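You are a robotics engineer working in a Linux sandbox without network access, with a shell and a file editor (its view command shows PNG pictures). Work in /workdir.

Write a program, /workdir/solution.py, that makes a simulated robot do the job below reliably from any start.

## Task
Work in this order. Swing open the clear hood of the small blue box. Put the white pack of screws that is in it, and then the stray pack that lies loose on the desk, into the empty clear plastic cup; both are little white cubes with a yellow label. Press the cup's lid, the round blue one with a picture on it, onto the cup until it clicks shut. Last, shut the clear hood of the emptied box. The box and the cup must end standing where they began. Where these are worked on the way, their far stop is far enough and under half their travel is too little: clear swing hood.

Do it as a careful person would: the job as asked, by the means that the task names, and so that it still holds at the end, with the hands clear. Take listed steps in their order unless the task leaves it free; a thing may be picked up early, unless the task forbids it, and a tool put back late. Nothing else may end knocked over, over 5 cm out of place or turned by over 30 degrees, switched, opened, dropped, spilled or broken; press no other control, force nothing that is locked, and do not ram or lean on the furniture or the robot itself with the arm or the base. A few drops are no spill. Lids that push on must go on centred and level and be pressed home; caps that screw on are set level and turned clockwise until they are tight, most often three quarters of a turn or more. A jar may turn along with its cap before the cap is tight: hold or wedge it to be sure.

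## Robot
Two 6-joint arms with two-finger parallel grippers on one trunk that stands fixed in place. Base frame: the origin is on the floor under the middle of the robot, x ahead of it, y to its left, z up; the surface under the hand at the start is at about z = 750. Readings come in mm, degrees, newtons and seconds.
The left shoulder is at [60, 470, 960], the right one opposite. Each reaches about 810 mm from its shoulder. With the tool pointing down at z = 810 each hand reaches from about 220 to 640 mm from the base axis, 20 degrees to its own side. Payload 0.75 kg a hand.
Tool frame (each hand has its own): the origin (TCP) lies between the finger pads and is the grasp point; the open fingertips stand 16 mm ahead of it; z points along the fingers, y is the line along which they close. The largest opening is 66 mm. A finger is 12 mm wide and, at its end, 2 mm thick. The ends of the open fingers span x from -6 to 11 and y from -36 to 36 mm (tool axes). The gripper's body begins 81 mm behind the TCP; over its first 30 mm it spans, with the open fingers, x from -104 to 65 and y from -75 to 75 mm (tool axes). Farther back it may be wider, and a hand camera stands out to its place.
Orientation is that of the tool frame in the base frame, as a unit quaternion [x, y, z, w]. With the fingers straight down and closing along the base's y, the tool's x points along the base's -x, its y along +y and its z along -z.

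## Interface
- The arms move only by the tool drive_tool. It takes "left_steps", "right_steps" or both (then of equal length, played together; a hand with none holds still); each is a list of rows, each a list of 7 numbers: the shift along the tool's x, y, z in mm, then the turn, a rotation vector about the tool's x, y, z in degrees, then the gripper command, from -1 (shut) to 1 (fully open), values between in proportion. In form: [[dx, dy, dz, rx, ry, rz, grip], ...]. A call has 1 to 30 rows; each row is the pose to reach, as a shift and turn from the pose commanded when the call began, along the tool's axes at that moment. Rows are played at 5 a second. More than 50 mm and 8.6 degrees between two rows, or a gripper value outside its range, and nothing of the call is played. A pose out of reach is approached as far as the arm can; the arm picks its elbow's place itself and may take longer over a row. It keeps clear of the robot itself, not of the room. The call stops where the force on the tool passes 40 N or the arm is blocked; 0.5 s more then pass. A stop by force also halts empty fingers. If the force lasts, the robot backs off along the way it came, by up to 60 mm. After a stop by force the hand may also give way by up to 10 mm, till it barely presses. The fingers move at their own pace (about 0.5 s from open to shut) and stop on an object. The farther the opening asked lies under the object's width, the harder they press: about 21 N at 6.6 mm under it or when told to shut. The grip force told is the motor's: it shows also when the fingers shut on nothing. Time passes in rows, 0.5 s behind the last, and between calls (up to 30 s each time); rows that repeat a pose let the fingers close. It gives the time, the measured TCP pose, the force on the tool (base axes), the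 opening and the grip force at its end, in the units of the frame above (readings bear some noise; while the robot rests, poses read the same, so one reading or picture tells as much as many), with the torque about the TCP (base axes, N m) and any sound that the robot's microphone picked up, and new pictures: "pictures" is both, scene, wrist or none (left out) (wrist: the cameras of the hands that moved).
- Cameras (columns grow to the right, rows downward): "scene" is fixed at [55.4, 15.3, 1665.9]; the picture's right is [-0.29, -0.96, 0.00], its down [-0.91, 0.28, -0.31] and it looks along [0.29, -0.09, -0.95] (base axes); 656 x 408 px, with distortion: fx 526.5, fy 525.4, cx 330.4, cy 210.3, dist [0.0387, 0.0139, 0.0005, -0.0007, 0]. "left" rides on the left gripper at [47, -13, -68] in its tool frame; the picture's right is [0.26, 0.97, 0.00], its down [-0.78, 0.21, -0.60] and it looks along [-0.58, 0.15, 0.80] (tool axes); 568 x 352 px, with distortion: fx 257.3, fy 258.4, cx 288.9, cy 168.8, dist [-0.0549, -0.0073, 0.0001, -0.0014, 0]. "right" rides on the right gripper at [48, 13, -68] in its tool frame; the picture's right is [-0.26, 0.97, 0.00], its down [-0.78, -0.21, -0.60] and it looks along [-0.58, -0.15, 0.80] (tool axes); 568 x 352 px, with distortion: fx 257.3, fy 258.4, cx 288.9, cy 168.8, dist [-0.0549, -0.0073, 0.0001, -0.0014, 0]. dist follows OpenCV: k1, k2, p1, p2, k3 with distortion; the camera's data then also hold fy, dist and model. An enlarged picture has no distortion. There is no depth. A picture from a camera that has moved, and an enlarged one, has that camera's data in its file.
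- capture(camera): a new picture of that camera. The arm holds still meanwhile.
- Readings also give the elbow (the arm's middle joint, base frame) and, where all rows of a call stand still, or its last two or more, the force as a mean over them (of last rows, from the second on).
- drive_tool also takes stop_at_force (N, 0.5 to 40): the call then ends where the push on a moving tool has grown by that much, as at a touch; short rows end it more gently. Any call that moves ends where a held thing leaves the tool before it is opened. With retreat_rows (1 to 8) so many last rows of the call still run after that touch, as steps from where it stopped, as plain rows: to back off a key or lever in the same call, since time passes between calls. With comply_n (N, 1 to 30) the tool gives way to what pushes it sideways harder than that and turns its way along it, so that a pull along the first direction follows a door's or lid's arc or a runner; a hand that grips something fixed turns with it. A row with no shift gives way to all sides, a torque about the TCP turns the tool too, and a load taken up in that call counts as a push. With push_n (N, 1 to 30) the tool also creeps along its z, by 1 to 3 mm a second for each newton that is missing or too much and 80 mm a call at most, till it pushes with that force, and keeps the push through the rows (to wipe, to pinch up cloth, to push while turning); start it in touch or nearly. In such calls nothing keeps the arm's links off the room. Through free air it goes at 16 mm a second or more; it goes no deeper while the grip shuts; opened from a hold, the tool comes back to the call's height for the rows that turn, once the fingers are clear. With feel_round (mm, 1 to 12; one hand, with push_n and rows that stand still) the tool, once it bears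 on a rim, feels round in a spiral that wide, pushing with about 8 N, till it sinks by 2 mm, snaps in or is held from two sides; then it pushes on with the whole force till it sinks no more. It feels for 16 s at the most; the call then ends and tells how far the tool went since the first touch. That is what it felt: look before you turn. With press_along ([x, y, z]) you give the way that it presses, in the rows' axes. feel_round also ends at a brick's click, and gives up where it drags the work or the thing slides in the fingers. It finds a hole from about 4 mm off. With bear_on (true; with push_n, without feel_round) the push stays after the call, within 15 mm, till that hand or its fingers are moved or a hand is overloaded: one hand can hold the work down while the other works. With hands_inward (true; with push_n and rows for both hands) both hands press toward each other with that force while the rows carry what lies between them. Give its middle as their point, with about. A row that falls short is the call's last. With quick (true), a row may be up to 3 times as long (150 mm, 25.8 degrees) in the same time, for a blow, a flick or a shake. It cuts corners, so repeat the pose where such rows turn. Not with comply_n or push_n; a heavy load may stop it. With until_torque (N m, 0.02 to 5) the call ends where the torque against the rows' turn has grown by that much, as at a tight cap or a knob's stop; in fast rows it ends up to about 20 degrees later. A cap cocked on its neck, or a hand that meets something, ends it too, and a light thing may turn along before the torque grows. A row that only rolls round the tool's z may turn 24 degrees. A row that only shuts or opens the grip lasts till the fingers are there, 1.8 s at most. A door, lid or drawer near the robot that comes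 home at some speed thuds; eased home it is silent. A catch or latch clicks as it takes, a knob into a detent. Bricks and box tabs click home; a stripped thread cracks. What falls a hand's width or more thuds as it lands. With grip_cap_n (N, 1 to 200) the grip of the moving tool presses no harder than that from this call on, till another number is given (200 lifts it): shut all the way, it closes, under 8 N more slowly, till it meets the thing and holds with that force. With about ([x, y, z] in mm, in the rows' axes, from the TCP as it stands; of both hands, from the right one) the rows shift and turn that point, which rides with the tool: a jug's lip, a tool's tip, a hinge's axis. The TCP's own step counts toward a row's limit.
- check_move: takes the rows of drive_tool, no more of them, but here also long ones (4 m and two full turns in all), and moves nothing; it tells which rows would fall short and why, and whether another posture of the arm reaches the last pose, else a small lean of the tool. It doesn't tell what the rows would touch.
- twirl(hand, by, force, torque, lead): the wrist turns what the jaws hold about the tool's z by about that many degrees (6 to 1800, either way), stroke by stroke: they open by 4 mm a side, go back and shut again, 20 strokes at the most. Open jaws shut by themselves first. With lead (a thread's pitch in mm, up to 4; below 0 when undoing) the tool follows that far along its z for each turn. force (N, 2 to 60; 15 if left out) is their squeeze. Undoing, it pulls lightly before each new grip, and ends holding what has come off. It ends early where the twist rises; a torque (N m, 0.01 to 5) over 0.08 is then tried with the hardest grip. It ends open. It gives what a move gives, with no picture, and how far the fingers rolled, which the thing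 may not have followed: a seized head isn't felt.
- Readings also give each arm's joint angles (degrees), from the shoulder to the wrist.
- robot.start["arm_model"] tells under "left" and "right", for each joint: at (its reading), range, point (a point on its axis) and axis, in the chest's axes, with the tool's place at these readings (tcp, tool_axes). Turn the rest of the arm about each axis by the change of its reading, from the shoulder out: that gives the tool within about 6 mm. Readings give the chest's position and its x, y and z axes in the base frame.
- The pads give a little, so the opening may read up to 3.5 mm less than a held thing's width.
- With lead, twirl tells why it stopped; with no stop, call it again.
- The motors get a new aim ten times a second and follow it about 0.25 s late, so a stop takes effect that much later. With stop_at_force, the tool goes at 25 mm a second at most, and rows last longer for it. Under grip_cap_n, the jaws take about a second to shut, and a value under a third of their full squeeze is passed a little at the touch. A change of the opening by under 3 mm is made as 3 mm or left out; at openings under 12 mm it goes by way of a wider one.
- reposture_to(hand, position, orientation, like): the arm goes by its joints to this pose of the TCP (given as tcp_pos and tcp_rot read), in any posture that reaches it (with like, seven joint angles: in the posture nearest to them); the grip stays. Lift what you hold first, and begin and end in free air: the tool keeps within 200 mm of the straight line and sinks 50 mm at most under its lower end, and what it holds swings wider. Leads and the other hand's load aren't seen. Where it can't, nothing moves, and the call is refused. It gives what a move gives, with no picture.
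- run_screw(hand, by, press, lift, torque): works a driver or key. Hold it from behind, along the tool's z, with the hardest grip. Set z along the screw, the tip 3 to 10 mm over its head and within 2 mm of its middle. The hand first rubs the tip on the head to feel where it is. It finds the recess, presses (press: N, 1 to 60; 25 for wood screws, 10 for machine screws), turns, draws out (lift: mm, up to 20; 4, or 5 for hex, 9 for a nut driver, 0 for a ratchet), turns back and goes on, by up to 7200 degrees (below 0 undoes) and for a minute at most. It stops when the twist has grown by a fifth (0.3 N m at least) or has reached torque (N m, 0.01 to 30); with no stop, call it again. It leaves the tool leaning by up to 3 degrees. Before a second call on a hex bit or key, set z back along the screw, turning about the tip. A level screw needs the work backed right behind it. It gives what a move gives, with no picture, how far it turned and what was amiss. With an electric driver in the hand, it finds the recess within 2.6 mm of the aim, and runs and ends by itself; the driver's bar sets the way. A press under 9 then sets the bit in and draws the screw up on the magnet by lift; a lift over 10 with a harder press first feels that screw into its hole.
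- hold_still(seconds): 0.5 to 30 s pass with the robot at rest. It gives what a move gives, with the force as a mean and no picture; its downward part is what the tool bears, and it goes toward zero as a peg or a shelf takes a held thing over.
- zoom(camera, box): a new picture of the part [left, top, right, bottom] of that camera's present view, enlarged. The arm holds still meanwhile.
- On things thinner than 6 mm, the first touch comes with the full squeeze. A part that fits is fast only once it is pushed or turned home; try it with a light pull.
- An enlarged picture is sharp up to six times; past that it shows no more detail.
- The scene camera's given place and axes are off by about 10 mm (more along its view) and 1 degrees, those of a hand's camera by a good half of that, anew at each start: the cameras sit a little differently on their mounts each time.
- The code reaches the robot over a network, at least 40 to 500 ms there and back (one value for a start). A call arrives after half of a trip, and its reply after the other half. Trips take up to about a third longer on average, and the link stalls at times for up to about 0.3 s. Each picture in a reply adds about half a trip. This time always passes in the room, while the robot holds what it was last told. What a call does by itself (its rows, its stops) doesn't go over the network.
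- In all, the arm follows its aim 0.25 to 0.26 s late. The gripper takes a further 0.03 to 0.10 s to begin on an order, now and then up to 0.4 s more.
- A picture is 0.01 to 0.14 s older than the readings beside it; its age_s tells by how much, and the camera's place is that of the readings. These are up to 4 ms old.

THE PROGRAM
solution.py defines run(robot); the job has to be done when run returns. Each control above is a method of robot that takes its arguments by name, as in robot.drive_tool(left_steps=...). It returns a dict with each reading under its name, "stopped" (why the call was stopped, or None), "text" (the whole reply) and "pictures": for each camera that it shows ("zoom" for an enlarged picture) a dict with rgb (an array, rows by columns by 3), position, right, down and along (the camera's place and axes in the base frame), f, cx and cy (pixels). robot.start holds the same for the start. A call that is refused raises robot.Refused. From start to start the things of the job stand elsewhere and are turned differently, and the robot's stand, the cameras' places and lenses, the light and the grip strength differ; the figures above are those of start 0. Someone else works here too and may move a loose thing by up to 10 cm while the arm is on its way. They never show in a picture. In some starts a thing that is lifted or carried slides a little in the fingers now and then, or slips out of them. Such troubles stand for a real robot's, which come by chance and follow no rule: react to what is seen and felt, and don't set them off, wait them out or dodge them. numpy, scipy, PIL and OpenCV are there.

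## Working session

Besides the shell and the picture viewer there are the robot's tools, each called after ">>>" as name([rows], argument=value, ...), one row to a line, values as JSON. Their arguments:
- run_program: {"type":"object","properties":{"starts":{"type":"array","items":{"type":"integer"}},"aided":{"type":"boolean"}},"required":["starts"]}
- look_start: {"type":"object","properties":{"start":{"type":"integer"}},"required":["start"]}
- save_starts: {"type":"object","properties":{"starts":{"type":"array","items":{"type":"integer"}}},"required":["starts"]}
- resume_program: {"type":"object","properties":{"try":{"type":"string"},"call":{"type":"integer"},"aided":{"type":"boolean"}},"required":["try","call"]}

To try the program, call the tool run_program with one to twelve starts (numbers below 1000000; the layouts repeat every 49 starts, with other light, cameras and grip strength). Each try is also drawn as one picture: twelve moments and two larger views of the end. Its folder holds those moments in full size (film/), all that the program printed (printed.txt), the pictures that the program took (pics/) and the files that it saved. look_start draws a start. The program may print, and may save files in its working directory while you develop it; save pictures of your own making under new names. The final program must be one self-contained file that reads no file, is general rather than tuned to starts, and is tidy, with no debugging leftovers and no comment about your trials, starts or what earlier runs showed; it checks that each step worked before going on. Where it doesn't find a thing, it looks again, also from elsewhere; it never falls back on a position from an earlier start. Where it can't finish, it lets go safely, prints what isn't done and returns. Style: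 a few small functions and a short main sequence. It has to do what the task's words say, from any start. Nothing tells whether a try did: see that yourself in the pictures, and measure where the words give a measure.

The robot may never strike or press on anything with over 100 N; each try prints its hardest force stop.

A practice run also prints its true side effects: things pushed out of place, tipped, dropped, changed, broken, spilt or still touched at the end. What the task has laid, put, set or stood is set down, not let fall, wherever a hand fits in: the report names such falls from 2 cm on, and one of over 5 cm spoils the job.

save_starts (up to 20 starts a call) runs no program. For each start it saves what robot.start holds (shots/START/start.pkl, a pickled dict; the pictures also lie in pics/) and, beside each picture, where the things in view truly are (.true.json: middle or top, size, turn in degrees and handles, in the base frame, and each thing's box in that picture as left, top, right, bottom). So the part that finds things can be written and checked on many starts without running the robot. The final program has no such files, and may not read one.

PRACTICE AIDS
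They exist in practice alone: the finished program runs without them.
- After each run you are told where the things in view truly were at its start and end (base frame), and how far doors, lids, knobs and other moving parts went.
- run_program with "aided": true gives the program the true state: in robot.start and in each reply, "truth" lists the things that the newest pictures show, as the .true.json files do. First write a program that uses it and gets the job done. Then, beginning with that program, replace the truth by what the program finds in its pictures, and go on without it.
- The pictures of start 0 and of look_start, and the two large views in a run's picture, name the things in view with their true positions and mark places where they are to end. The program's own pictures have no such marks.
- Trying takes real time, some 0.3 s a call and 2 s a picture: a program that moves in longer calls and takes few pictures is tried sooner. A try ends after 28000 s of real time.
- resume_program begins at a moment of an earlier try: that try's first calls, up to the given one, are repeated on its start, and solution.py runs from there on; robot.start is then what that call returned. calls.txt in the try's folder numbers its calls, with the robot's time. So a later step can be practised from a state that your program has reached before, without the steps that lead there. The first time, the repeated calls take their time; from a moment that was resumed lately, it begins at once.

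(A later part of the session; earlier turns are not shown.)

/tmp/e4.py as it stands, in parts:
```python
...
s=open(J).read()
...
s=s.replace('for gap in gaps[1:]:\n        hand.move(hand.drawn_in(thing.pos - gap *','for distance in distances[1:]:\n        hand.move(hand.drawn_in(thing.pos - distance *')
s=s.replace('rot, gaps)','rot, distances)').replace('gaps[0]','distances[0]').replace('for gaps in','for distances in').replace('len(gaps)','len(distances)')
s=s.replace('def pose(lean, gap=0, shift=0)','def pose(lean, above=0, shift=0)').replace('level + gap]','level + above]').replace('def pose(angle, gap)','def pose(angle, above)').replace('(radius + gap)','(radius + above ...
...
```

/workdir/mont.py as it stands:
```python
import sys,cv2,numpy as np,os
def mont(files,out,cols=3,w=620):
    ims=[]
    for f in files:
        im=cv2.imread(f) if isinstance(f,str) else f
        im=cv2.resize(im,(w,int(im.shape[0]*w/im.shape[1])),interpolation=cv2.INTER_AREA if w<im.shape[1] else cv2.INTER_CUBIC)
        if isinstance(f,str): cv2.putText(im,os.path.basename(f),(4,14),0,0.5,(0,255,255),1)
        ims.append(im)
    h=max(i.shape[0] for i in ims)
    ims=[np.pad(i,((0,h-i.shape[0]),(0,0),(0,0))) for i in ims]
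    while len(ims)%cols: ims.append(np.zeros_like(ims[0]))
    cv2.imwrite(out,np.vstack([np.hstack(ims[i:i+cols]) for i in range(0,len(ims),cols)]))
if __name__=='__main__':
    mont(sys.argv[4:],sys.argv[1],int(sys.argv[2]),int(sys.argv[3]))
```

>>> run_program(starts=[1467,1468,1469,1470,1472,1477,1480,1484,1487,1491,1495,1500])

```text
start 1467: the program ran to its end; ended at 587 s after 321 calls; force stops 0; side effects: none; picture: runs/074_start1467/film.png
truly, at the start (base frame, mm): clear swing hood middle [418.0, 125.0, 803.0], turned to -0.0 degrees (shut 0.0, open 72.0); sealed pack of screws middle [417.0, 125.0, 765.0], turned -90.0 degrees; clear water cup middle [293.0, 18.0, 795.0], turned 40.0 degrees; sealed pack of screws middle [369.0, -142.0, 761.0], turned 100.0 degrees; blue cup lid middle [380.0, -200.0, 863.0], turned -90.0 degrees; blue bottle cap middle [488.0, 329.0, 1061.0], turned -50.0 degrees; white talc bottle middle [380.0, -200.0, 803.0], turned -90.0 degrees; loudspeaker module middle [484.0, -118.0, 755.0], turned -87.0 degrees; large water bottle middle [488.0, 329.0, 907.0], turned -50.0 degrees; white phone battery middle [533.0, -96.0, 755.0], turned -87.0 degrees; opened grey phone middle [547.0, -95.0, 753.0], turned -87.0 degrees; blue swing-hood box middle [429.0, 125.0, 772.0], turned -90.0 degrees; used tissue wad middle [546.0, -151.0, 753.0]; red precision screwdriver middle [559.0, 4.0, 754.0], turned -131.0 degrees; black main board middle [596.0, -92.0, 755.0], turned -87.0 degrees; green main board middle [566.0, -250.0, 755.0], turned 112.0 degrees
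truly, at the end (base frame, mm): clear swing hood middle [419.0, 122.0, 803.0], turned to -0.0 degrees (shut 0.0, open 72.0); sealed pack of screws middle [295.0, 18.0, 780.0], turned 141.0 degrees; clear water cup middle [294.0, 17.0, 795.0], turned 38.0 degrees; sealed pack of screws middle [296.0, 19.0, 802.0], turned -28.0 degrees; large water bottle middle [488.0, 329.0, 907.0], turned -50.0 degrees; black head mount plate middle [474.0, -445.0, 758.0], turned -86.0 degrees; light blue taped cable middle [486.0, -603.0, 713.0]; short side strap middle [472.0, -409.0, 757.0]; black head strap middle [518.0, -447.0, 759.0]
truly, parts that move: clear swing hood turns from 0 (shut) to 72 (open) degrees: -0 at the start, -0 to 72 on the way, -0 at the end; watch bracelet end turns from 0 (shut) to 100 (open) degrees: -0 at the start, -0 to -0 on the way, -0 at the end; warmer switch slides from 0 (shut) to 16 (open) mm: -0 at the start, -0 to -0 on the way, -0 at the end
Done.

start 1468: the program ran to its end; ended at 574 s after 266 calls; force stops 0; side effects: none; picture: runs/074_start1468/film.png
truly, at the start (base frame, mm): clear swing hood middle [518.0, 125.0, 803.0], turned to -0.0 degrees (shut 0.0, open 72.0); sealed pack of screws middle [517.0, 125.0, 765.0], turned -90.0 degrees; clear water cup middle [338.0, -15.0, 795.0], turned -162.0 degrees; sealed pack of screws middle [254.0, -82.0, 761.0], turned -47.0 degrees; blue cup lid middle [480.0, -200.0, 863.0], turned -90.0 degrees; warmer switch middle [537.0, 764.0, 783.0], slid to -0.0 (shut 0.0, open 16.0); white talc bottle middle [480.0, -200.0, 803.0], turned -90.0 degrees; screen warmer middle [620.0, 830.0, 785.0], turned -90.0 degrees
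truly, at the end (base frame, mm): clear swing hood middle [516.0, 129.0, 803.0], turned to -0.0 degrees (shut 0.0, open 72.0); sealed pack of screws middle [332.0, -13.0, 780.0], turned 141.0 degrees; clear water cup middle [331.0, -13.0, 795.0], turned -168.0 degrees; sealed pack of screws middle [334.0, -12.0, 802.0], turned 40.0 degrees; blue bottle cap middle [588.0, 329.0, 1061.0], turned -50.0 degrees; large water bottle middle [588.0, 329.0, 907.0], turned -50.0 degrees; black head mount plate middle [574.0, -445.0, 758.0], turned -86.0 degrees
truly, parts that move: clear swing hood turns from 0 (shut) to 72 (open) degrees: -0 at the start, -0 to 72 on the way, -0 at the end; warmer switch slides from 0 (shut) to 16 (open) mm: -0 at the start, -0 to -0 on the way, -0 at the end; watch bracelet end turns from 0 (shut) to 100 (open) degrees: -0 at the start, -0 to -0 on the way, -0 at the end
Done.

start 1469: the program ran to its end; ended at 569 s after 305 calls; force stops 0; side effects: none; picture: runs/074_start1469/film.png
truly, at the start (base frame, mm): clear swing hood middle [418.0, 125.0, 803.0], turned to -0.0 degrees (shut 0.0, open 72.0); sealed pack of screws middle [417.0, 125.0, 765.0], turned -90.0 degrees; clear water cup middle [224.0, 47.0, 795.0], turned 128.0 degrees; sealed pack of screws middle [302.0, -123.0, 761.0], turned -113.0 degrees; blue cup lid middle [380.0, -200.0, 863.0], turned -90.0 degrees; large water bottle middle [488.0, 329.0, 907.0], turned -50.0 degrees; blue swing-hood box middle [429.0, 125.0, 772.0], turned -90.0 degrees; white talc bottle middle [380.0, -200.0, 803.0], turned -90.0 degrees; loudspeaker module middle [484.0, -118.0, 755.0], turned -87.0 degrees; red precision screwdriver middle [559.0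, 4.0, 754.0], turned -131.0 degrees; steel wristwatch middle [682.0, 112.0, 899.0], turned -62.0 degrees; white phone battery middle [533.0, -96.0, 755.0], turned -87.0 degrees; opened grey phone middle [547.0, -95.0, 753.0], turned -87.0 degrees; used tissue wad middle [546.0, -151.0, 753.0]; small black screwdriver middle [604.0, 93.0, 753.0], turned 58.0 degrees; watch bracelet end middle [710.0, 128.0, 897.0], turned to -0.0 degrees (shut 0.0, open 100.0)
truly, at the end (base frame, mm): clear swing hood middle [422.0, 122.0, 803.0], turned to -0.0 degrees (shut 0.0, open 72.0); clear water cup middle [222.0, 44.0, 795.0], turned 117.0 degrees; sealed pack of screws middle [220.0, 45.0, 802.0], turned 145.0 degrees; large water bottle middle [488.0, 329.0, 907.0], turned -50.0 degrees; black head mount plate middle [474.0, -445.0, 758.0], turned -86.0 degrees; light blue taped cable middle [486.0, -603.0, 713.0]; short side strap middle [472.0, -409.0, 757.0]; black head strap middle [518.0, -447.0, 759.0]; blue cup lid middle [222.0, 44.0, 840.0], turned -55.0 degrees; white talc bottle cap middle [380.0, -200.0, 855.0], turned -90.0 degrees
truly, parts that move: clear swing hood turns from 0 (shut) to 72 (open) degrees: -0 at the start, -0 to 72 on the way, -0 at the end; watch bracelet end turns from 0 (shut) to 100 (open) degrees: -0 at the start, -0 to -0 on the way, -0 at the end; warmer switch slides from 0 (shut) to 16 (open) mm: -0 at the start, -0 to -0 on the way, -0 at the end
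Done.

start 1470: the program ran to its end; ended at 697 s after 352 calls; force stops 0; side effects: none; picture: runs/074_start1470/film.png
truly, at the start (base frame, mm): clear swing hood middle [418.0, 75.0, 803.0], turned to -0.0 degrees (shut 0.0, open 72.0); sealed pack of screws middle [417.0, 75.0, 765.0], turned -90.0 degrees; clear water cup middle [337.0, 113.0, 795.0], turned -91.0 degrees; sealed pack of screws middle [289.0, -217.0, 761.0], turned -124.0 degrees; blue cup lid middle [380.0, -250.0, 863.0], turned -90.0 degrees; blue bottle cap middle [488.0, 279.0, 1061.0], turned -50.0 degrees; white talc bottle middle [380.0, -250.0, 803.0], turned -90.0 degrees; loudspeaker module middle [484.0, -168.0, 755.0], turned -87.0 degrees; white phone battery middle [533.0, -146.0, 755.0], turned -87.0 degrees; blue swing-hood box middle [429.0, 75.0, 772.0], turned -90.0 degrees; large water bottle middle [488.0, 279.0, 907.0], turned -50.0 degrees; opened grey phone middle [547.0, -145.0, 753.0], turned -87.0 degrees; red precision screwdriver middle [559.0, -46.0, 754.0], turned -131.0 degrees; used tissue wad middle [546.0, -201.0, 753.0]; black main board middle [597.0, -142.0, 755.0], turned -87.0 degrees; steel wristwatch middle [682.0, 63.0, 899.0], turned -62.0 degrees
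truly, at the end (base frame, mm): clear swing hood middle [414.0, 75.0, 803.0], turned to -0.0 degrees (shut 0.0, open 72.0); sealed pack of screws middle [335.0, 113.0, 780.0], turned -129.0 degrees; clear water cup middle [336.0, 114.0, 795.0], turned -104.0 degrees; blue bottle cap middle [488.0, 279.0, 1061.0], turned -50.0 degrees; large water bottle middle [488.0, 279.0, 907.0], turned -50.0 degrees; black head mount plate middle [474.0, -494.0, 758.0], turned -86.0 degrees; short side strap middle [472.0, -459.0, 757.0]; blue cup lid middle [336.0, 114.0, 840.0], turned -73.0 degrees; black head strap middle [518.0, -496.0, 759.0]; light blue taped cable middle [486.0, -653.0, 713.0]; white talc bottle cap middle [380.0, -250.0, 855.0], turned -90.0 degrees; white talc bottle middle [380.0, -250.0, 803.0], turned -90.0 degrees
truly, parts that move: clear swing hood turns from 0 (shut) to 72 (open) degrees: -0 at the start, -0 to 72 on the way, -0 at the end; watch bracelet end turns from 0 (shut) to 100 (open) degrees: -0 at the start, -0 to -0 on the way, -0 at the end
Trouble: the pack is not where it was
Done.

start 1472: the program ran to its end; ended at 616 s after 309 calls; force stops 0; side effects: none; picture: runs/074_start1472/film.png
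truly, at the start (base frame, mm): clear swing hood middle [468.0, 75.0, 803.0], turned to -0.0 degrees (shut 0.0, open 72.0); sealed pack of screws middle [467.0, 75.0, 765.0], turned -90.0 degrees; clear water cup middle [437.0, -6.0, 795.0], turned 178.0 degrees; sealed pack of screws middle [379.0, -285.0, 761.0], turned -128.0 degrees; blue cup lid middle [430.0, -250.0, 863.0], turned -90.0 degrees; blue bottle cap middle [538.0, 279.0, 1061.0], turned -50.0 degrees; white talc bottle middle [430.0, -250.0, 803.0], turned -90.0 degrees; large water bottle middle [538.0, 279.0, 907.0], turned -50.0 degrees; blue swing-hood box middle [479.0, 75.0, 772.0], turned -90.0 degrees; loudspeaker module middle [534.0, -168.0, 755.0], turned -87.0 degrees
truly, at the end (base frame, mm): clear swing hood middle [463.0, 75.0, 803.0], turned to -0.0 degrees (shut 0.0, open 72.0); sealed pack of screws middle [438.0, -3.0, 780.0], turned 126.0 degrees; clear water cup middle [437.0, -4.0, 795.0], turned 177.0 degrees; blue bottle cap middle [538.0, 279.0, 1061.0], turned -50.0 degrees; large water bottle middle [538.0, 279.0, 907.0], turned -50.0 degrees; black head mount plate middle [524.0, -495.0, 758.0], turned -86.0 degrees; short side strap middle [522.0, -459.0, 757.0]; black head strap middle [568.0, -497.0, 759.0]; light blue taped cable middle [536.0, -653.0, 713.0]; white talc bottle cap middle [430.0, -250.0, 855.0], turned -90.0 degrees
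truly, parts that move: clear swing hood turns from 0 (shut) to 72 (open) degrees: -0 at the start, -0 to 72 on the way, -0 at the end; warmer switch slides from 0 (shut) to 16 (open) mm: -0 at the start, -0 to -0 on the way, -0 at the end; watch bracelet end turns from 0 (shut) to 100 (open) degrees: -0 at the start, -0 to -0 on the way, -0 at the end
Done.

start 1477: the program ran to its end; ended at 441 s after 231 calls; force stops 0; side effects: none; picture: runs/074_start1477/film.png
truly, at the start (base frame, mm): clear swing hood middle [468.0, 25.0, 803.0], turned to -0.0 degrees (shut 0.0, open 72.0); sealed pack of screws middle [467.0, 25.0, 765.0], turned -90.0 degrees; clear water cup middle [379.0, -175.0, 795.0], turned 100.0 degrees; sealed pack of screws middle [304.0, -185.0, 761.0], turned 147.0 degrees; blue cup lid middle [430.0, -300.0, 863.0], turned -90.0 degrees; blue bottle cap middle [538.0, 229.0, 1061.0], turned -50.0 degrees; large water bottle middle [538.0, 229.0, 907.0], turned -50.0 degrees; white talc bottle middle [430.0, -300.0, 803.0], turned -90.0 degrees; blue swing-hood box middle [479.0, 25.0, 772.0], turned -90.0 degrees; loudspeaker module middle [534.0, -218.0, 755.0], turned -87.0 degrees; white phone battery middle [583.0, -196.0, 755.0], turned -87.0 degrees; red precision screwdriver middle [609.0, -96.0, 754.0], turned -131.0 degrees; used tissue wad middle [596.0, -251.0, 753.0]; opened grey phone middle [597.0, -195.0, 753.0], turned -87.0 degrees; steel wristwatch middle [732.0, 12.0, 899.0], turned -62.0 degrees; green main board middle [616.0, -350.0, 755.0], turned 112.0 degrees
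truly, at the end (base frame, mm): clear swing hood middle [467.0, 29.0, 803.0], turned to 0.0 degrees (shut 0.0, open 72.0); clear water cup middle [379.0, -175.0, 795.0], turned 100.0 degrees; blue bottle cap middle [538.0, 229.0, 1061.0], turned -50.0 degrees; black head mount plate middle [524.0, -545.0, 758.0], turned -86.0 degrees; short side strap middle [522.0, -509.0, 757.0]; large water bottle middle [538.0, 229.0, 907.0], turned -50.0 degrees; white talc bottle cap middle [430.0, -300.0, 855.0], turned -90.0 degrees; black head strap middle [568.0, -547.0, 759.0]; white talc bottle middle [430.0, -300.0, 803.0], turned -90.0 degrees; light blue taped cable middle [536.0, -703.0, 713.0]
truly, parts that move: clear swing hood turns from 0 (shut) to 72 (open) degrees: -0 at the start, -0 to 72 on the way, 0 at the end; watch bracelet end turns from 0 (shut) to 100 (open) degrees: -0 at the start, -0 to -0 on the way, -0 at the end
Done.

start 1480: the program ran to its end; ended at 522 s after 275 calls; force stops 0; side effects: none; picture: runs/074_start1480/film.png
truly, at the start (base frame, mm): clear swing hood middle [468.0, 25.0, 803.0], turned to -0.0 degrees (shut 0.0, open 72.0); sealed pack of screws middle [467.0, 25.0, 765.0], turned -90.0 degrees; clear water cup middle [307.0, -84.0, 795.0], turned 75.0 degrees; sealed pack of screws middle [284.0, -200.0, 761.0], turned -172.0 degrees; blue cup lid middle [430.0, -300.0, 863.0], turned -90.0 degrees; white talc bottle middle [430.0, -300.0, 803.0], turned -90.0 degrees; blue bottle cap middle [538.0, 229.0, 1061.0], turned -50.0 degrees; large water bottle middle [538.0, 229.0, 907.0], turned -50.0 degrees; loudspeaker module middle [534.0, -218.0, 755.0], turned -87.0 degrees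; blue swing-hood box middle [479.0, 25.0, 772.0], turned -90.0 degrees; white phone battery middle [583.0, -196.0, 755.0], turned -87.0 degrees; used tissue wad middle [596.0, -251.0, 753.0]; opened grey phone middle [597.0, -195.0, 753.0], turned -87.0 degrees; red precision screwdriver middle [609.0, -96.0, 754.0], turned -131.0 degrees; green main board middle [616.0, -350.0, 755.0], turned 112.0 degrees; black main board middle [646.0, -192.0, 755.0], turned -87.0 degrees
truly, at the end (base frame, mm): clear swing hood middle [466.0, 28.0, 803.0], turned to -0.0 degrees (shut 0.0, open 72.0); clear water cup middle [308.0, -86.0, 795.0], turned 61.0 degrees; blue bottle cap middle [538.0, 229.0, 1061.0], turned -50.0 degrees; black head mount plate middle [524.0, -545.0, 758.0], turned -86.0 degrees; large water bottle middle [538.0, 229.0, 907.0], turned -50.0 degrees; short side strap middle [522.0, -509.0, 757.0]; white talc bottle cap middle [430.0, -300.0, 855.0], turned -90.0 degrees; black head strap middle [568.0, -547.0, 759.0]; warmer switch middle [487.0, 664.0, 783.0], slid to -0.0 (shut 0.0, open 16.0); white talc bottle middle [430.0, -300.0, 803.0], turned -90.0 degrees; light blue taped cable middle [536.0, -703.0, 713.0]
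truly, parts that move: clear swing hood turns from 0 (shut) to 72 (open) degrees: -0 at the start, -0 to 72 on the way, -0 at the end; warmer switch slides from 0 (shut) to 16 (open) mm: -0 at the start, -0 to -0 on the way, -0 at the end; watch bracelet end turns from 0 (shut) to 100 (open) degrees: -0 at the start, -0 to -0 on the way, -0 at the end
Done.

start 1484: the program ran to its end; ended at 452 s after 242 calls; force stops 0; side effects: none; picture: runs/074_start1484/film.png
truly, at the start (base frame, mm): clear swing hood middle [518.0, 25.0, 803.0], turned to -0.0 degrees (shut 0.0, open 72.0); sealed pack of screws middle [517.0, 25.0, 765.0], turned -90.0 degrees; clear water cup middle [446.0, -169.0, 795.0], turned -120.0 degrees; sealed pack of screws middle [307.0, -135.0, 761.0], turned -130.0 degrees; blue cup lid middle [480.0, -300.0, 863.0], turned -90.0 degrees; white talc bottle middle [480.0, -300.0, 803.0], turned -90.0 degrees; blue bottle cap middle [588.0, 229.0, 1061.0], turned -50.0 degrees; loudspeaker module middle [584.0, -218.0, 755.0], turned -87.0 degrees; large water bottle middle [588.0, 229.0, 907.0], turned -50.0 degrees; blue swing-hood box middle [529.0, 25.0, 772.0], turned -90.0 degrees; used tissue wad middle [646.0, -251.0, 753.0]; white phone battery middle [633.0, -196.0, 755.0], turned -87.0 degrees; opened grey phone middle [647.0, -195.0, 753.0], turned -87.0 degrees; green main board middle [666.0, -350.0, 755.0], turned 112.0 degrees; short side strap middle [572.0, -509.0, 757.0]; black main board middle [696.0, -192.0, 755.0], turned -87.0 degrees
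truly, at the end (base frame, mm): clear swing hood middle [515.0, 29.0, 803.0], turned to -0.0 degrees (shut 0.0, open 72.0); clear water cup middle [446.0, -170.0, 795.0], turned -120.0 degrees; blue bottle cap middle [588.0, 229.0, 1061.0], turned -50.0 degrees; white talc bottle cap middle [480.0, -300.0, 855.0], turned -90.0 degrees; black head mount plate middle [574.0, -545.0, 758.0], turned -86.0 degrees; short side strap middle [572.0, -509.0, 757.0]; large water bottle middle [588.0, 229.0, 907.0], turned -50.0 degrees; white talc bottle middle [480.0, -300.0, 803.0], turned -90.0 degrees; black head strap middle [618.0, -547.0, 759.0]
truly, parts that move: clear swing hood turns from 0 (shut) to 72 (open) degrees: -0 at the start, -0 to 72 on the way, -0 at the end; watch bracelet end turns from 0 (shut) to 100 (open) degrees: -0 at the start, -0 to -0 on the way, -0 at the end
Done.

start 1487: the program ran to its end; ended at 576 s after 279 calls; force stops 0; side effects: none; picture: runs/074_start1487/film.png
truly, at the start (base frame, mm): clear swing hood middle [568.0, 175.0, 803.0], turned to -0.0 degrees (shut 0.0, open 72.0); sealed pack of screws middle [567.0, 175.0, 765.0], turned -90.0 degrees; clear water cup middle [383.0, 14.0, 795.0], turned 16.0 degrees; sealed pack of screws middle [305.0, -22.0, 761.0], turned 14.0 degrees; blue cup lid middle [530.0, -150.0, 863.0], turned -90.0 degrees; blue bottle cap middle [638.0, 379.0, 1061.0], turned -50.0 degrees; white talc bottle middle [530.0, -150.0, 803.0], turned -90.0 degrees; large water bottle middle [638.0, 379.0, 907.0], turned -50.0 degrees; blue swing-hood box middle [579.0, 175.0, 772.0], turned -90.0 degrees; loudspeaker module middle [634.0, -68.0, 755.0], turned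 -87.0 degrees
truly, at the end (base frame, mm): clear swing hood middle [565.0, 177.0, 803.0], turned to -0.0 degrees (shut 0.0, open 72.0); sealed pack of screws middle [382.0, 14.0, 781.0], turned -122.0 degrees; clear water cup middle [382.0, 14.0, 795.0], turned 18.0 degrees; blue bottle cap middle [638.0, 379.0, 1061.0], turned -50.0 degrees; large water bottle middle [638.0, 379.0, 907.0], turned -50.0 degrees
truly, parts that move: clear swing hood turns from 0 (shut) to 72 (open) degrees: -0 at the start, -0 to 72 on the way, -0 at the end; watch bracelet end turns from 0 (shut) to 100 (open) degrees: -0 at the start, -0 to -0 on the way, -0 at the end
Trouble: the pack is not where it was
Done.

start 1491: the program ran to its end; ended at 484 s after 246 calls; force stops 0; side effects: none; picture: runs/074_start1491/film.png
truly, at the start (base frame, mm): clear swing hood middle [518.0, 25.0, 803.0], turned to -0.0 degrees (shut 0.0, open 72.0); sealed pack of screws middle [517.0, 25.0, 765.0], turned -90.0 degrees; clear water cup middle [494.0, -132.0, 795.0], turned 92.0 degrees; sealed pack of screws middle [373.0, -368.0, 761.0], turned 169.0 degrees; blue cup lid middle [480.0, -300.0, 863.0], turned -90.0 degrees; blue bottle cap middle [588.0, 229.0, 1061.0], turned -50.0 degrees; blue swing-hood box middle [529.0, 25.0, 772.0], turned -90.0 degrees; large water bottle middle [588.0, 229.0, 907.0], turned -50.0 degrees; white talc bottle middle [480.0, -300.0, 803.0], turned -90.0 degrees
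truly, at the end (base frame, mm): clear swing hood middle [515.0, 28.0, 803.0], turned to -0.0 degrees (shut 0.0, open 72.0); blue bottle cap middle [588.0, 229.0, 1061.0], turned -50.0 degrees; white talc bottle cap middle [480.0, -300.0, 855.0], turned -90.0 degrees; large water bottle middle [588.0, 229.0, 907.0], turned -50.0 degrees; white talc bottle middle [480.0, -300.0, 803.0], turned -90.0 degrees
truly, parts that move: clear swing hood turns from 0 (shut) to 72 (open) degrees: -0 at the start, -0 to 72 on the way, -0 at the end; warmer switch slides from 0 (shut) to 16 (open) mm: -0 at the start, -0 to -0 on the way, -0 at the end; watch bracelet end turns from 0 (shut) to 100 (open) degrees: -0 at the start, -0 to -0 on the way, -0 at the end; black phone power key slides from 0 (shut) to 1 (open) mm: -0 at the start, -0 to -0 on the way, -0 at the end
Done.

start 1495: the program ran to its end; ended at 597 s after 285 calls; force stops 0; side effects: none; picture: runs/074_start1495/film.png
truly, at the start (base frame, mm): clear swing hood middle [468.0, 25.0, 803.0], turned to -0.0 degrees (shut 0.0, open 72.0); sealed pack of screws middle [467.0, 25.0, 765.0], turned -90.0 degrees; clear water cup middle [248.0, -156.0, 795.0], turned 6.0 degrees; sealed pack of screws middle [282.0, -344.0, 761.0], turned 160.0 degrees; large water bottle middle [538.0, 229.0, 907.0], turned -50.0 degrees; blue swing-hood box middle [479.0, 25.0, 772.0], turned -90.0 degrees; blue cup lid middle [430.0, -300.0, 863.0], turned -90.0 degrees; white talc bottle middle [430.0, -300.0, 803.0], turned -90.0 degrees; red precision screwdriver middle [609.0, -96.0, 754.0], turned -131.0 degrees; steel wristwatch middle [732.0, 12.0, 899.0], turned -62.0 degrees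; small black screwdriver middle [654.0, -7.0, 753.0], turned 58.0 degrees; loudspeaker module middle [534.0, -218.0, 755.0], turned -87.0 degrees; blue pry stick middle [673.0, -35.0, 753.0], turned -120.0 degrees; clear tool bag middle [675.0, -31.0, 755.0]; watch bracelet end middle [760.0, 28.0, 897.0], turned to -0.0 degrees (shut 0.0, open 100.0); white phone battery middle [583.0, -196.0, 755.0], turned -87.0 degrees
truly, at the end (base frame, mm): clear swing hood middle [469.0, 26.0, 803.0], turned to -0.0 degrees (shut 0.0, open 72.0); sealed pack of screws middle [248.0, -158.0, 780.0], turned 147.0 degrees; black head mount plate middle [524.0, -545.0, 758.0], turned -86.0 degrees; white talc bottle cap middle [430.0, -300.0, 855.0], turned -90.0 degrees; short side strap middle [522.0, -509.0, 757.0]; large water bottle middle [538.0, 229.0, 907.0], turned -50.0 degrees; black head strap middle [568.0, -547.0, 759.0]; white talc bottle middle [430.0, -300.0, 803.0], turned -90.0 degrees; warmer switch middle [487.0, 664.0, 783.0], slid to -0.0 (shut 0.0, open 16.0); light blue taped cable middle [536.0, -703.0, 713.0]
truly, parts that move: clear swing hood turns from 0 (shut) to 72 (open) degrees: -0 at the start, -0 to 72 on the way, -0 at the end; watch bracelet end turns from 0 (shut) to 100 (open) degrees: -0 at the start, -0 to -0 on the way, -0 at the end; warmer switch slides from 0 (shut) to 16 (open) mm: -0 at the start, -0 to -0 on the way, -0 at the end
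Trouble: the pack is not where it was
Done.

start 1500: the program ran to its end; ended at 534 s after 236 calls; force stops 0; side effects: none; picture: runs/074_start1500/film.png
truly, at the start (base frame, mm): clear swing hood middle [518.0, 25.0, 803.0], turned to -0.0 degrees (shut 0.0, open 72.0); sealed pack of screws middle [517.0, 25.0, 765.0], turned -90.0 degrees; clear water cup middle [457.0, -217.0, 795.0], turned -51.0 degrees; sealed pack of screws middle [355.0, -293.0, 761.0], turned 66.0 degrees; blue cup lid middle [480.0, -300.0, 863.0], turned -90.0 degrees; blue bottle cap middle [588.0, 229.0, 1061.0], turned -50.0 degrees; white talc bottle middle [480.0, -300.0, 803.0], turned -90.0 degrees; large water bottle middle [588.0, 229.0, 907.0], turned -50.0 degrees; blue swing-hood box middle [529.0, 25.0, 772.0], turned -90.0 degrees; loudspeaker module middle [584.0, -218.0, 755.0], turned -87.0 degrees
truly, at the end (base frame, mm): clear swing hood middle [517.0, 26.0, 803.0], turned to -0.0 degrees (shut 0.0, open 72.0); clear water cup middle [458.0, -216.0, 795.0], turned -53.0 degrees; blue bottle cap middle [588.0, 229.0, 1061.0], turned -50.0 degrees; white talc bottle cap middle [480.0, -300.0, 855.0], turned -90.0 degrees; black head mount plate middle [574.0, -545.0, 758.0], turned -86.0 degrees; short side strap middle [572.0, -509.0, 757.0]; large water bottle middle [588.0, 229.0, 907.0], turned -50.0 degrees; white talc bottle middle [480.0, -300.0, 803.0], turned -90.0 degrees; black head strap middle [618.0, -547.0, 759.0]
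truly, parts that move: clear swing hood turns from 0 (shut) to 72 (open) degrees: -0 at the start, -0 to 72 on the way, -0 at the end; watch bracelet end turns from 0 (shut) to 100 (open) degrees: -0 at the start, -0 to -0 on the way, -0 at the end
Done.
```

```bash
cd /workdir; python ev.py 074; md5sum solution.py bak/solution_071.py; for s in 1491 1495; do python - <<E
import cv2
a=cv2.imread('/workdir/runs/074_start$s/film.png'); cv2.imwrite('/workdir/v/e$s.png',a[600:,:640])
E
done; python -c "
import cv2,numpy as np
cv2.imwrite('/workdir/v/b.png',np.hstack([cv2.imread('/workdir/v/e%d.png'%s) for s in (1491,1495)]))"
```

```text
0fa9c0f15f855a6b38d9f21479aeeccf  solution.py
0fa9c0f15f855a6b38d9f21479aeeccf  bak/solution_071.py
```

View /workdir/v/a.png

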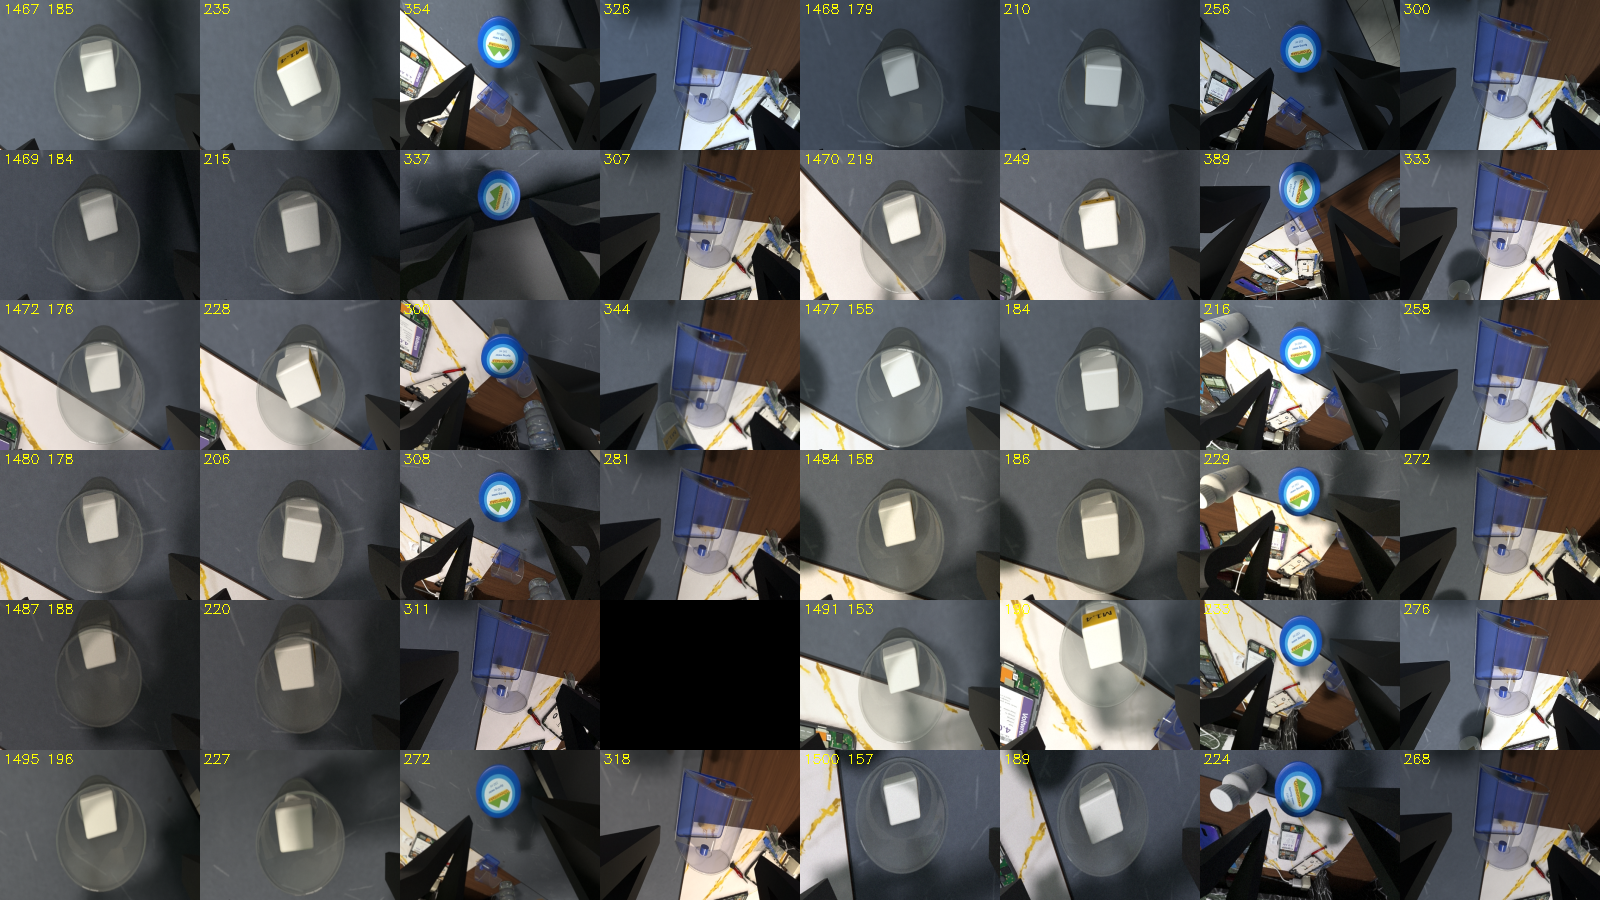

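View /workdir/v/b.png

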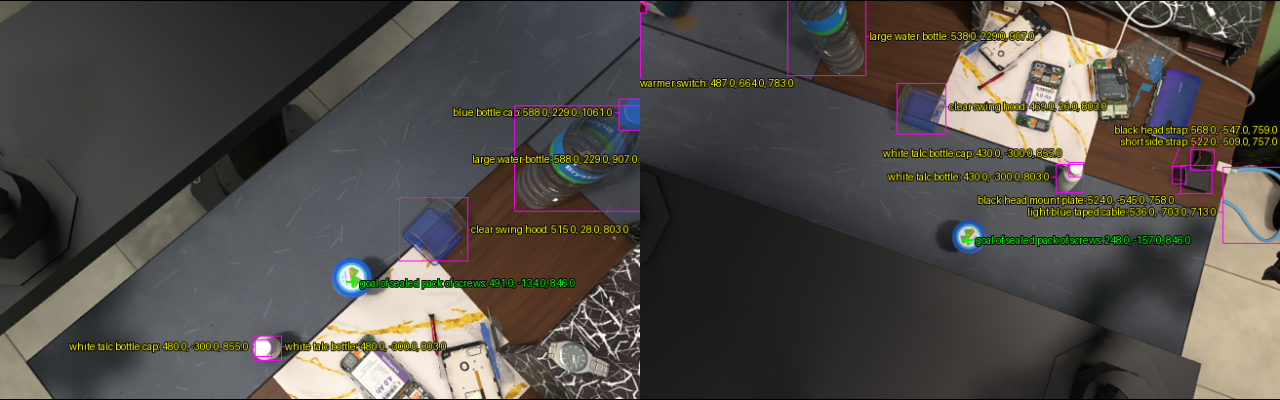

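```bash
cd /workdir && python -c "
import cv2,numpy as np
cv2.imwrite('v/b.png',np.hstack([cv2.imread('runs/%s/film.png'%s)[600:,:640] for s in ('074_start1487','071_start1463')]))"; for d in runs/071_* runs/074_*; do cmp -s $d/solution.py solution.py || echo differs $d; done; grep -n "#" solution.py | grep -v "^[0-9]*:# ---" | cut -c1-150; grep -n "^import\|^from" solution.py
```

```text
20:MOUNT = (173.0, 839.0)      # front and top of the stand that the arms are fixed to, and keep clear of
21:CRUISE = DESK + 180         # height of the TCP on its way over the things
23:TIP = np.array([3.2, 0.0, 16.0])    # between the fingertips, in the tool's axes
25:SPAN = (565.0, 585.0)       # from shoulder to wrist: at ease, and at the most
27:# Degrees by which each joint trails its command, going up and going down.
29:PLAY = np.array([0.8, 0.7, 1.0, 2.2, 1.8, 3.5])     # degrees by which the joints may be off their readings
30:STIFFNESS = 80.0            # of a joint: N mm of work per degree, for each degree that it is held back
247:# Short straight pieces (n, 2, 3) of a thing's outline that show in a channel of the picture. They are
248:# "signed" if the channel is higher on their inner side; a change by "faint" counts as half an edge.
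410:HINGE = 30.0                # the hood's axis above the tray's rim
412:# The shut hood's arch from its lip to its back edge, (x, z) from the axis.
483:# level: the height of a model's origin; top: of the thing; yaws and extras: what is tried first;
484:# least: the match that counts as seen; lean: how well a sight tells the upright, in degrees.
489:STACKED = [PALE._replace(level=DESK + height) for height in (29, 43, 57, 71)]       # in the tapering cup
548:# What a hand holds: its name, its place in the tool's axes, its width, and the hand's pitch when it took it.
558:        self.tilt = 0.0     # of the thing that it saw last
647:        self.first_views = None     # the scene as it was at the start
648:        self.untouched = True       # the box's pack has not been reached for yet
649:        self.heap = DESK            # how high the packs lie in the cup
707:        if PALE in kinds and viewer is scene_views:     # much of the clutter has a pack's bare outline
723:            name, sight = "cup", sight._replace(kind=SEALED)        # the lid lies on the cup and hides it
739:    if "pack" in found:     # the packs look alike; they are told apart by the one that has stayed put
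782:    wider = first + 0.4 * (distances[0] - 50) * backward(rot)       # shows more of what lies round it
811:SLIDE = 24.0                # how far beside a round thing the fingers come down
891:ASTRIDE = 60.0              # the fingers' opening on the hood, so that opening them fully frees it
892:# The hand's leans in a twist; the arch's shape lets it open best when upright and shut best when leant back.
906:    spots = box.pos, job.homes.get("box", box.pos)      # the arm has to be at ease also when the box is slid home
959:    with suppress(Trouble):     # a catch that gives can stop the arm; the next look tells what came of it
1107:            job.heap = min(top.pos[2], STACKED[1].level)        # one pack lies no higher, though it may seem to
1132:    hand.grip(hand.width - 14)      # opened, the fingers may be wedged in the mouth, and would lift the cup
1145:    with suppress(Slip):        # it may have fallen into the cup all the same
1333:        except Exception as trouble:        # also a refused call, or a fit that has no solution
7:import re
8:from collections import namedtuple
9:from contextlib import suppress
10:from copy import copy
11:from itertools import islice, product
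13:import cv2
14:import numpy as np
15:from scipy.ndimage import gaussian_filter
16:from scipy.optimize import least_squares
17:from scipy.spatial.transform import Rotation
```

View /workdir/v/b.png

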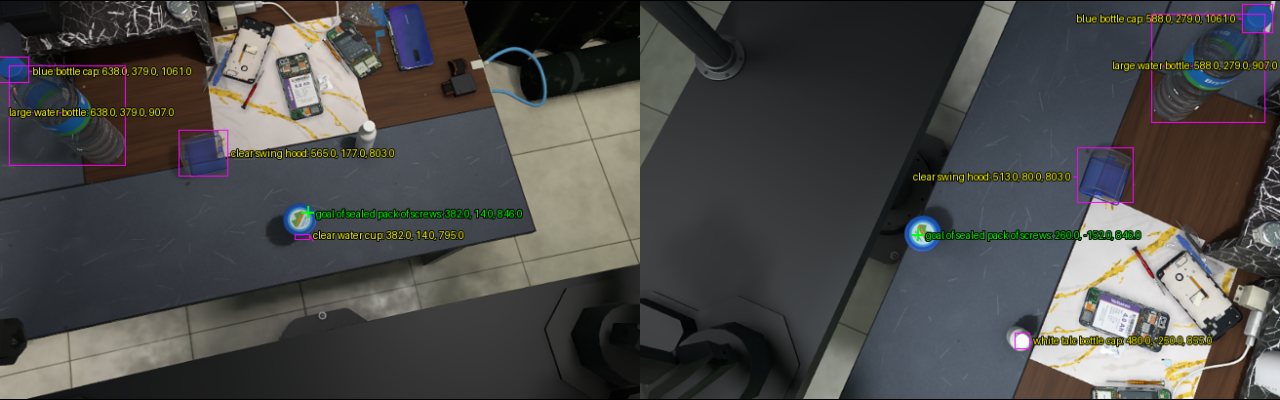

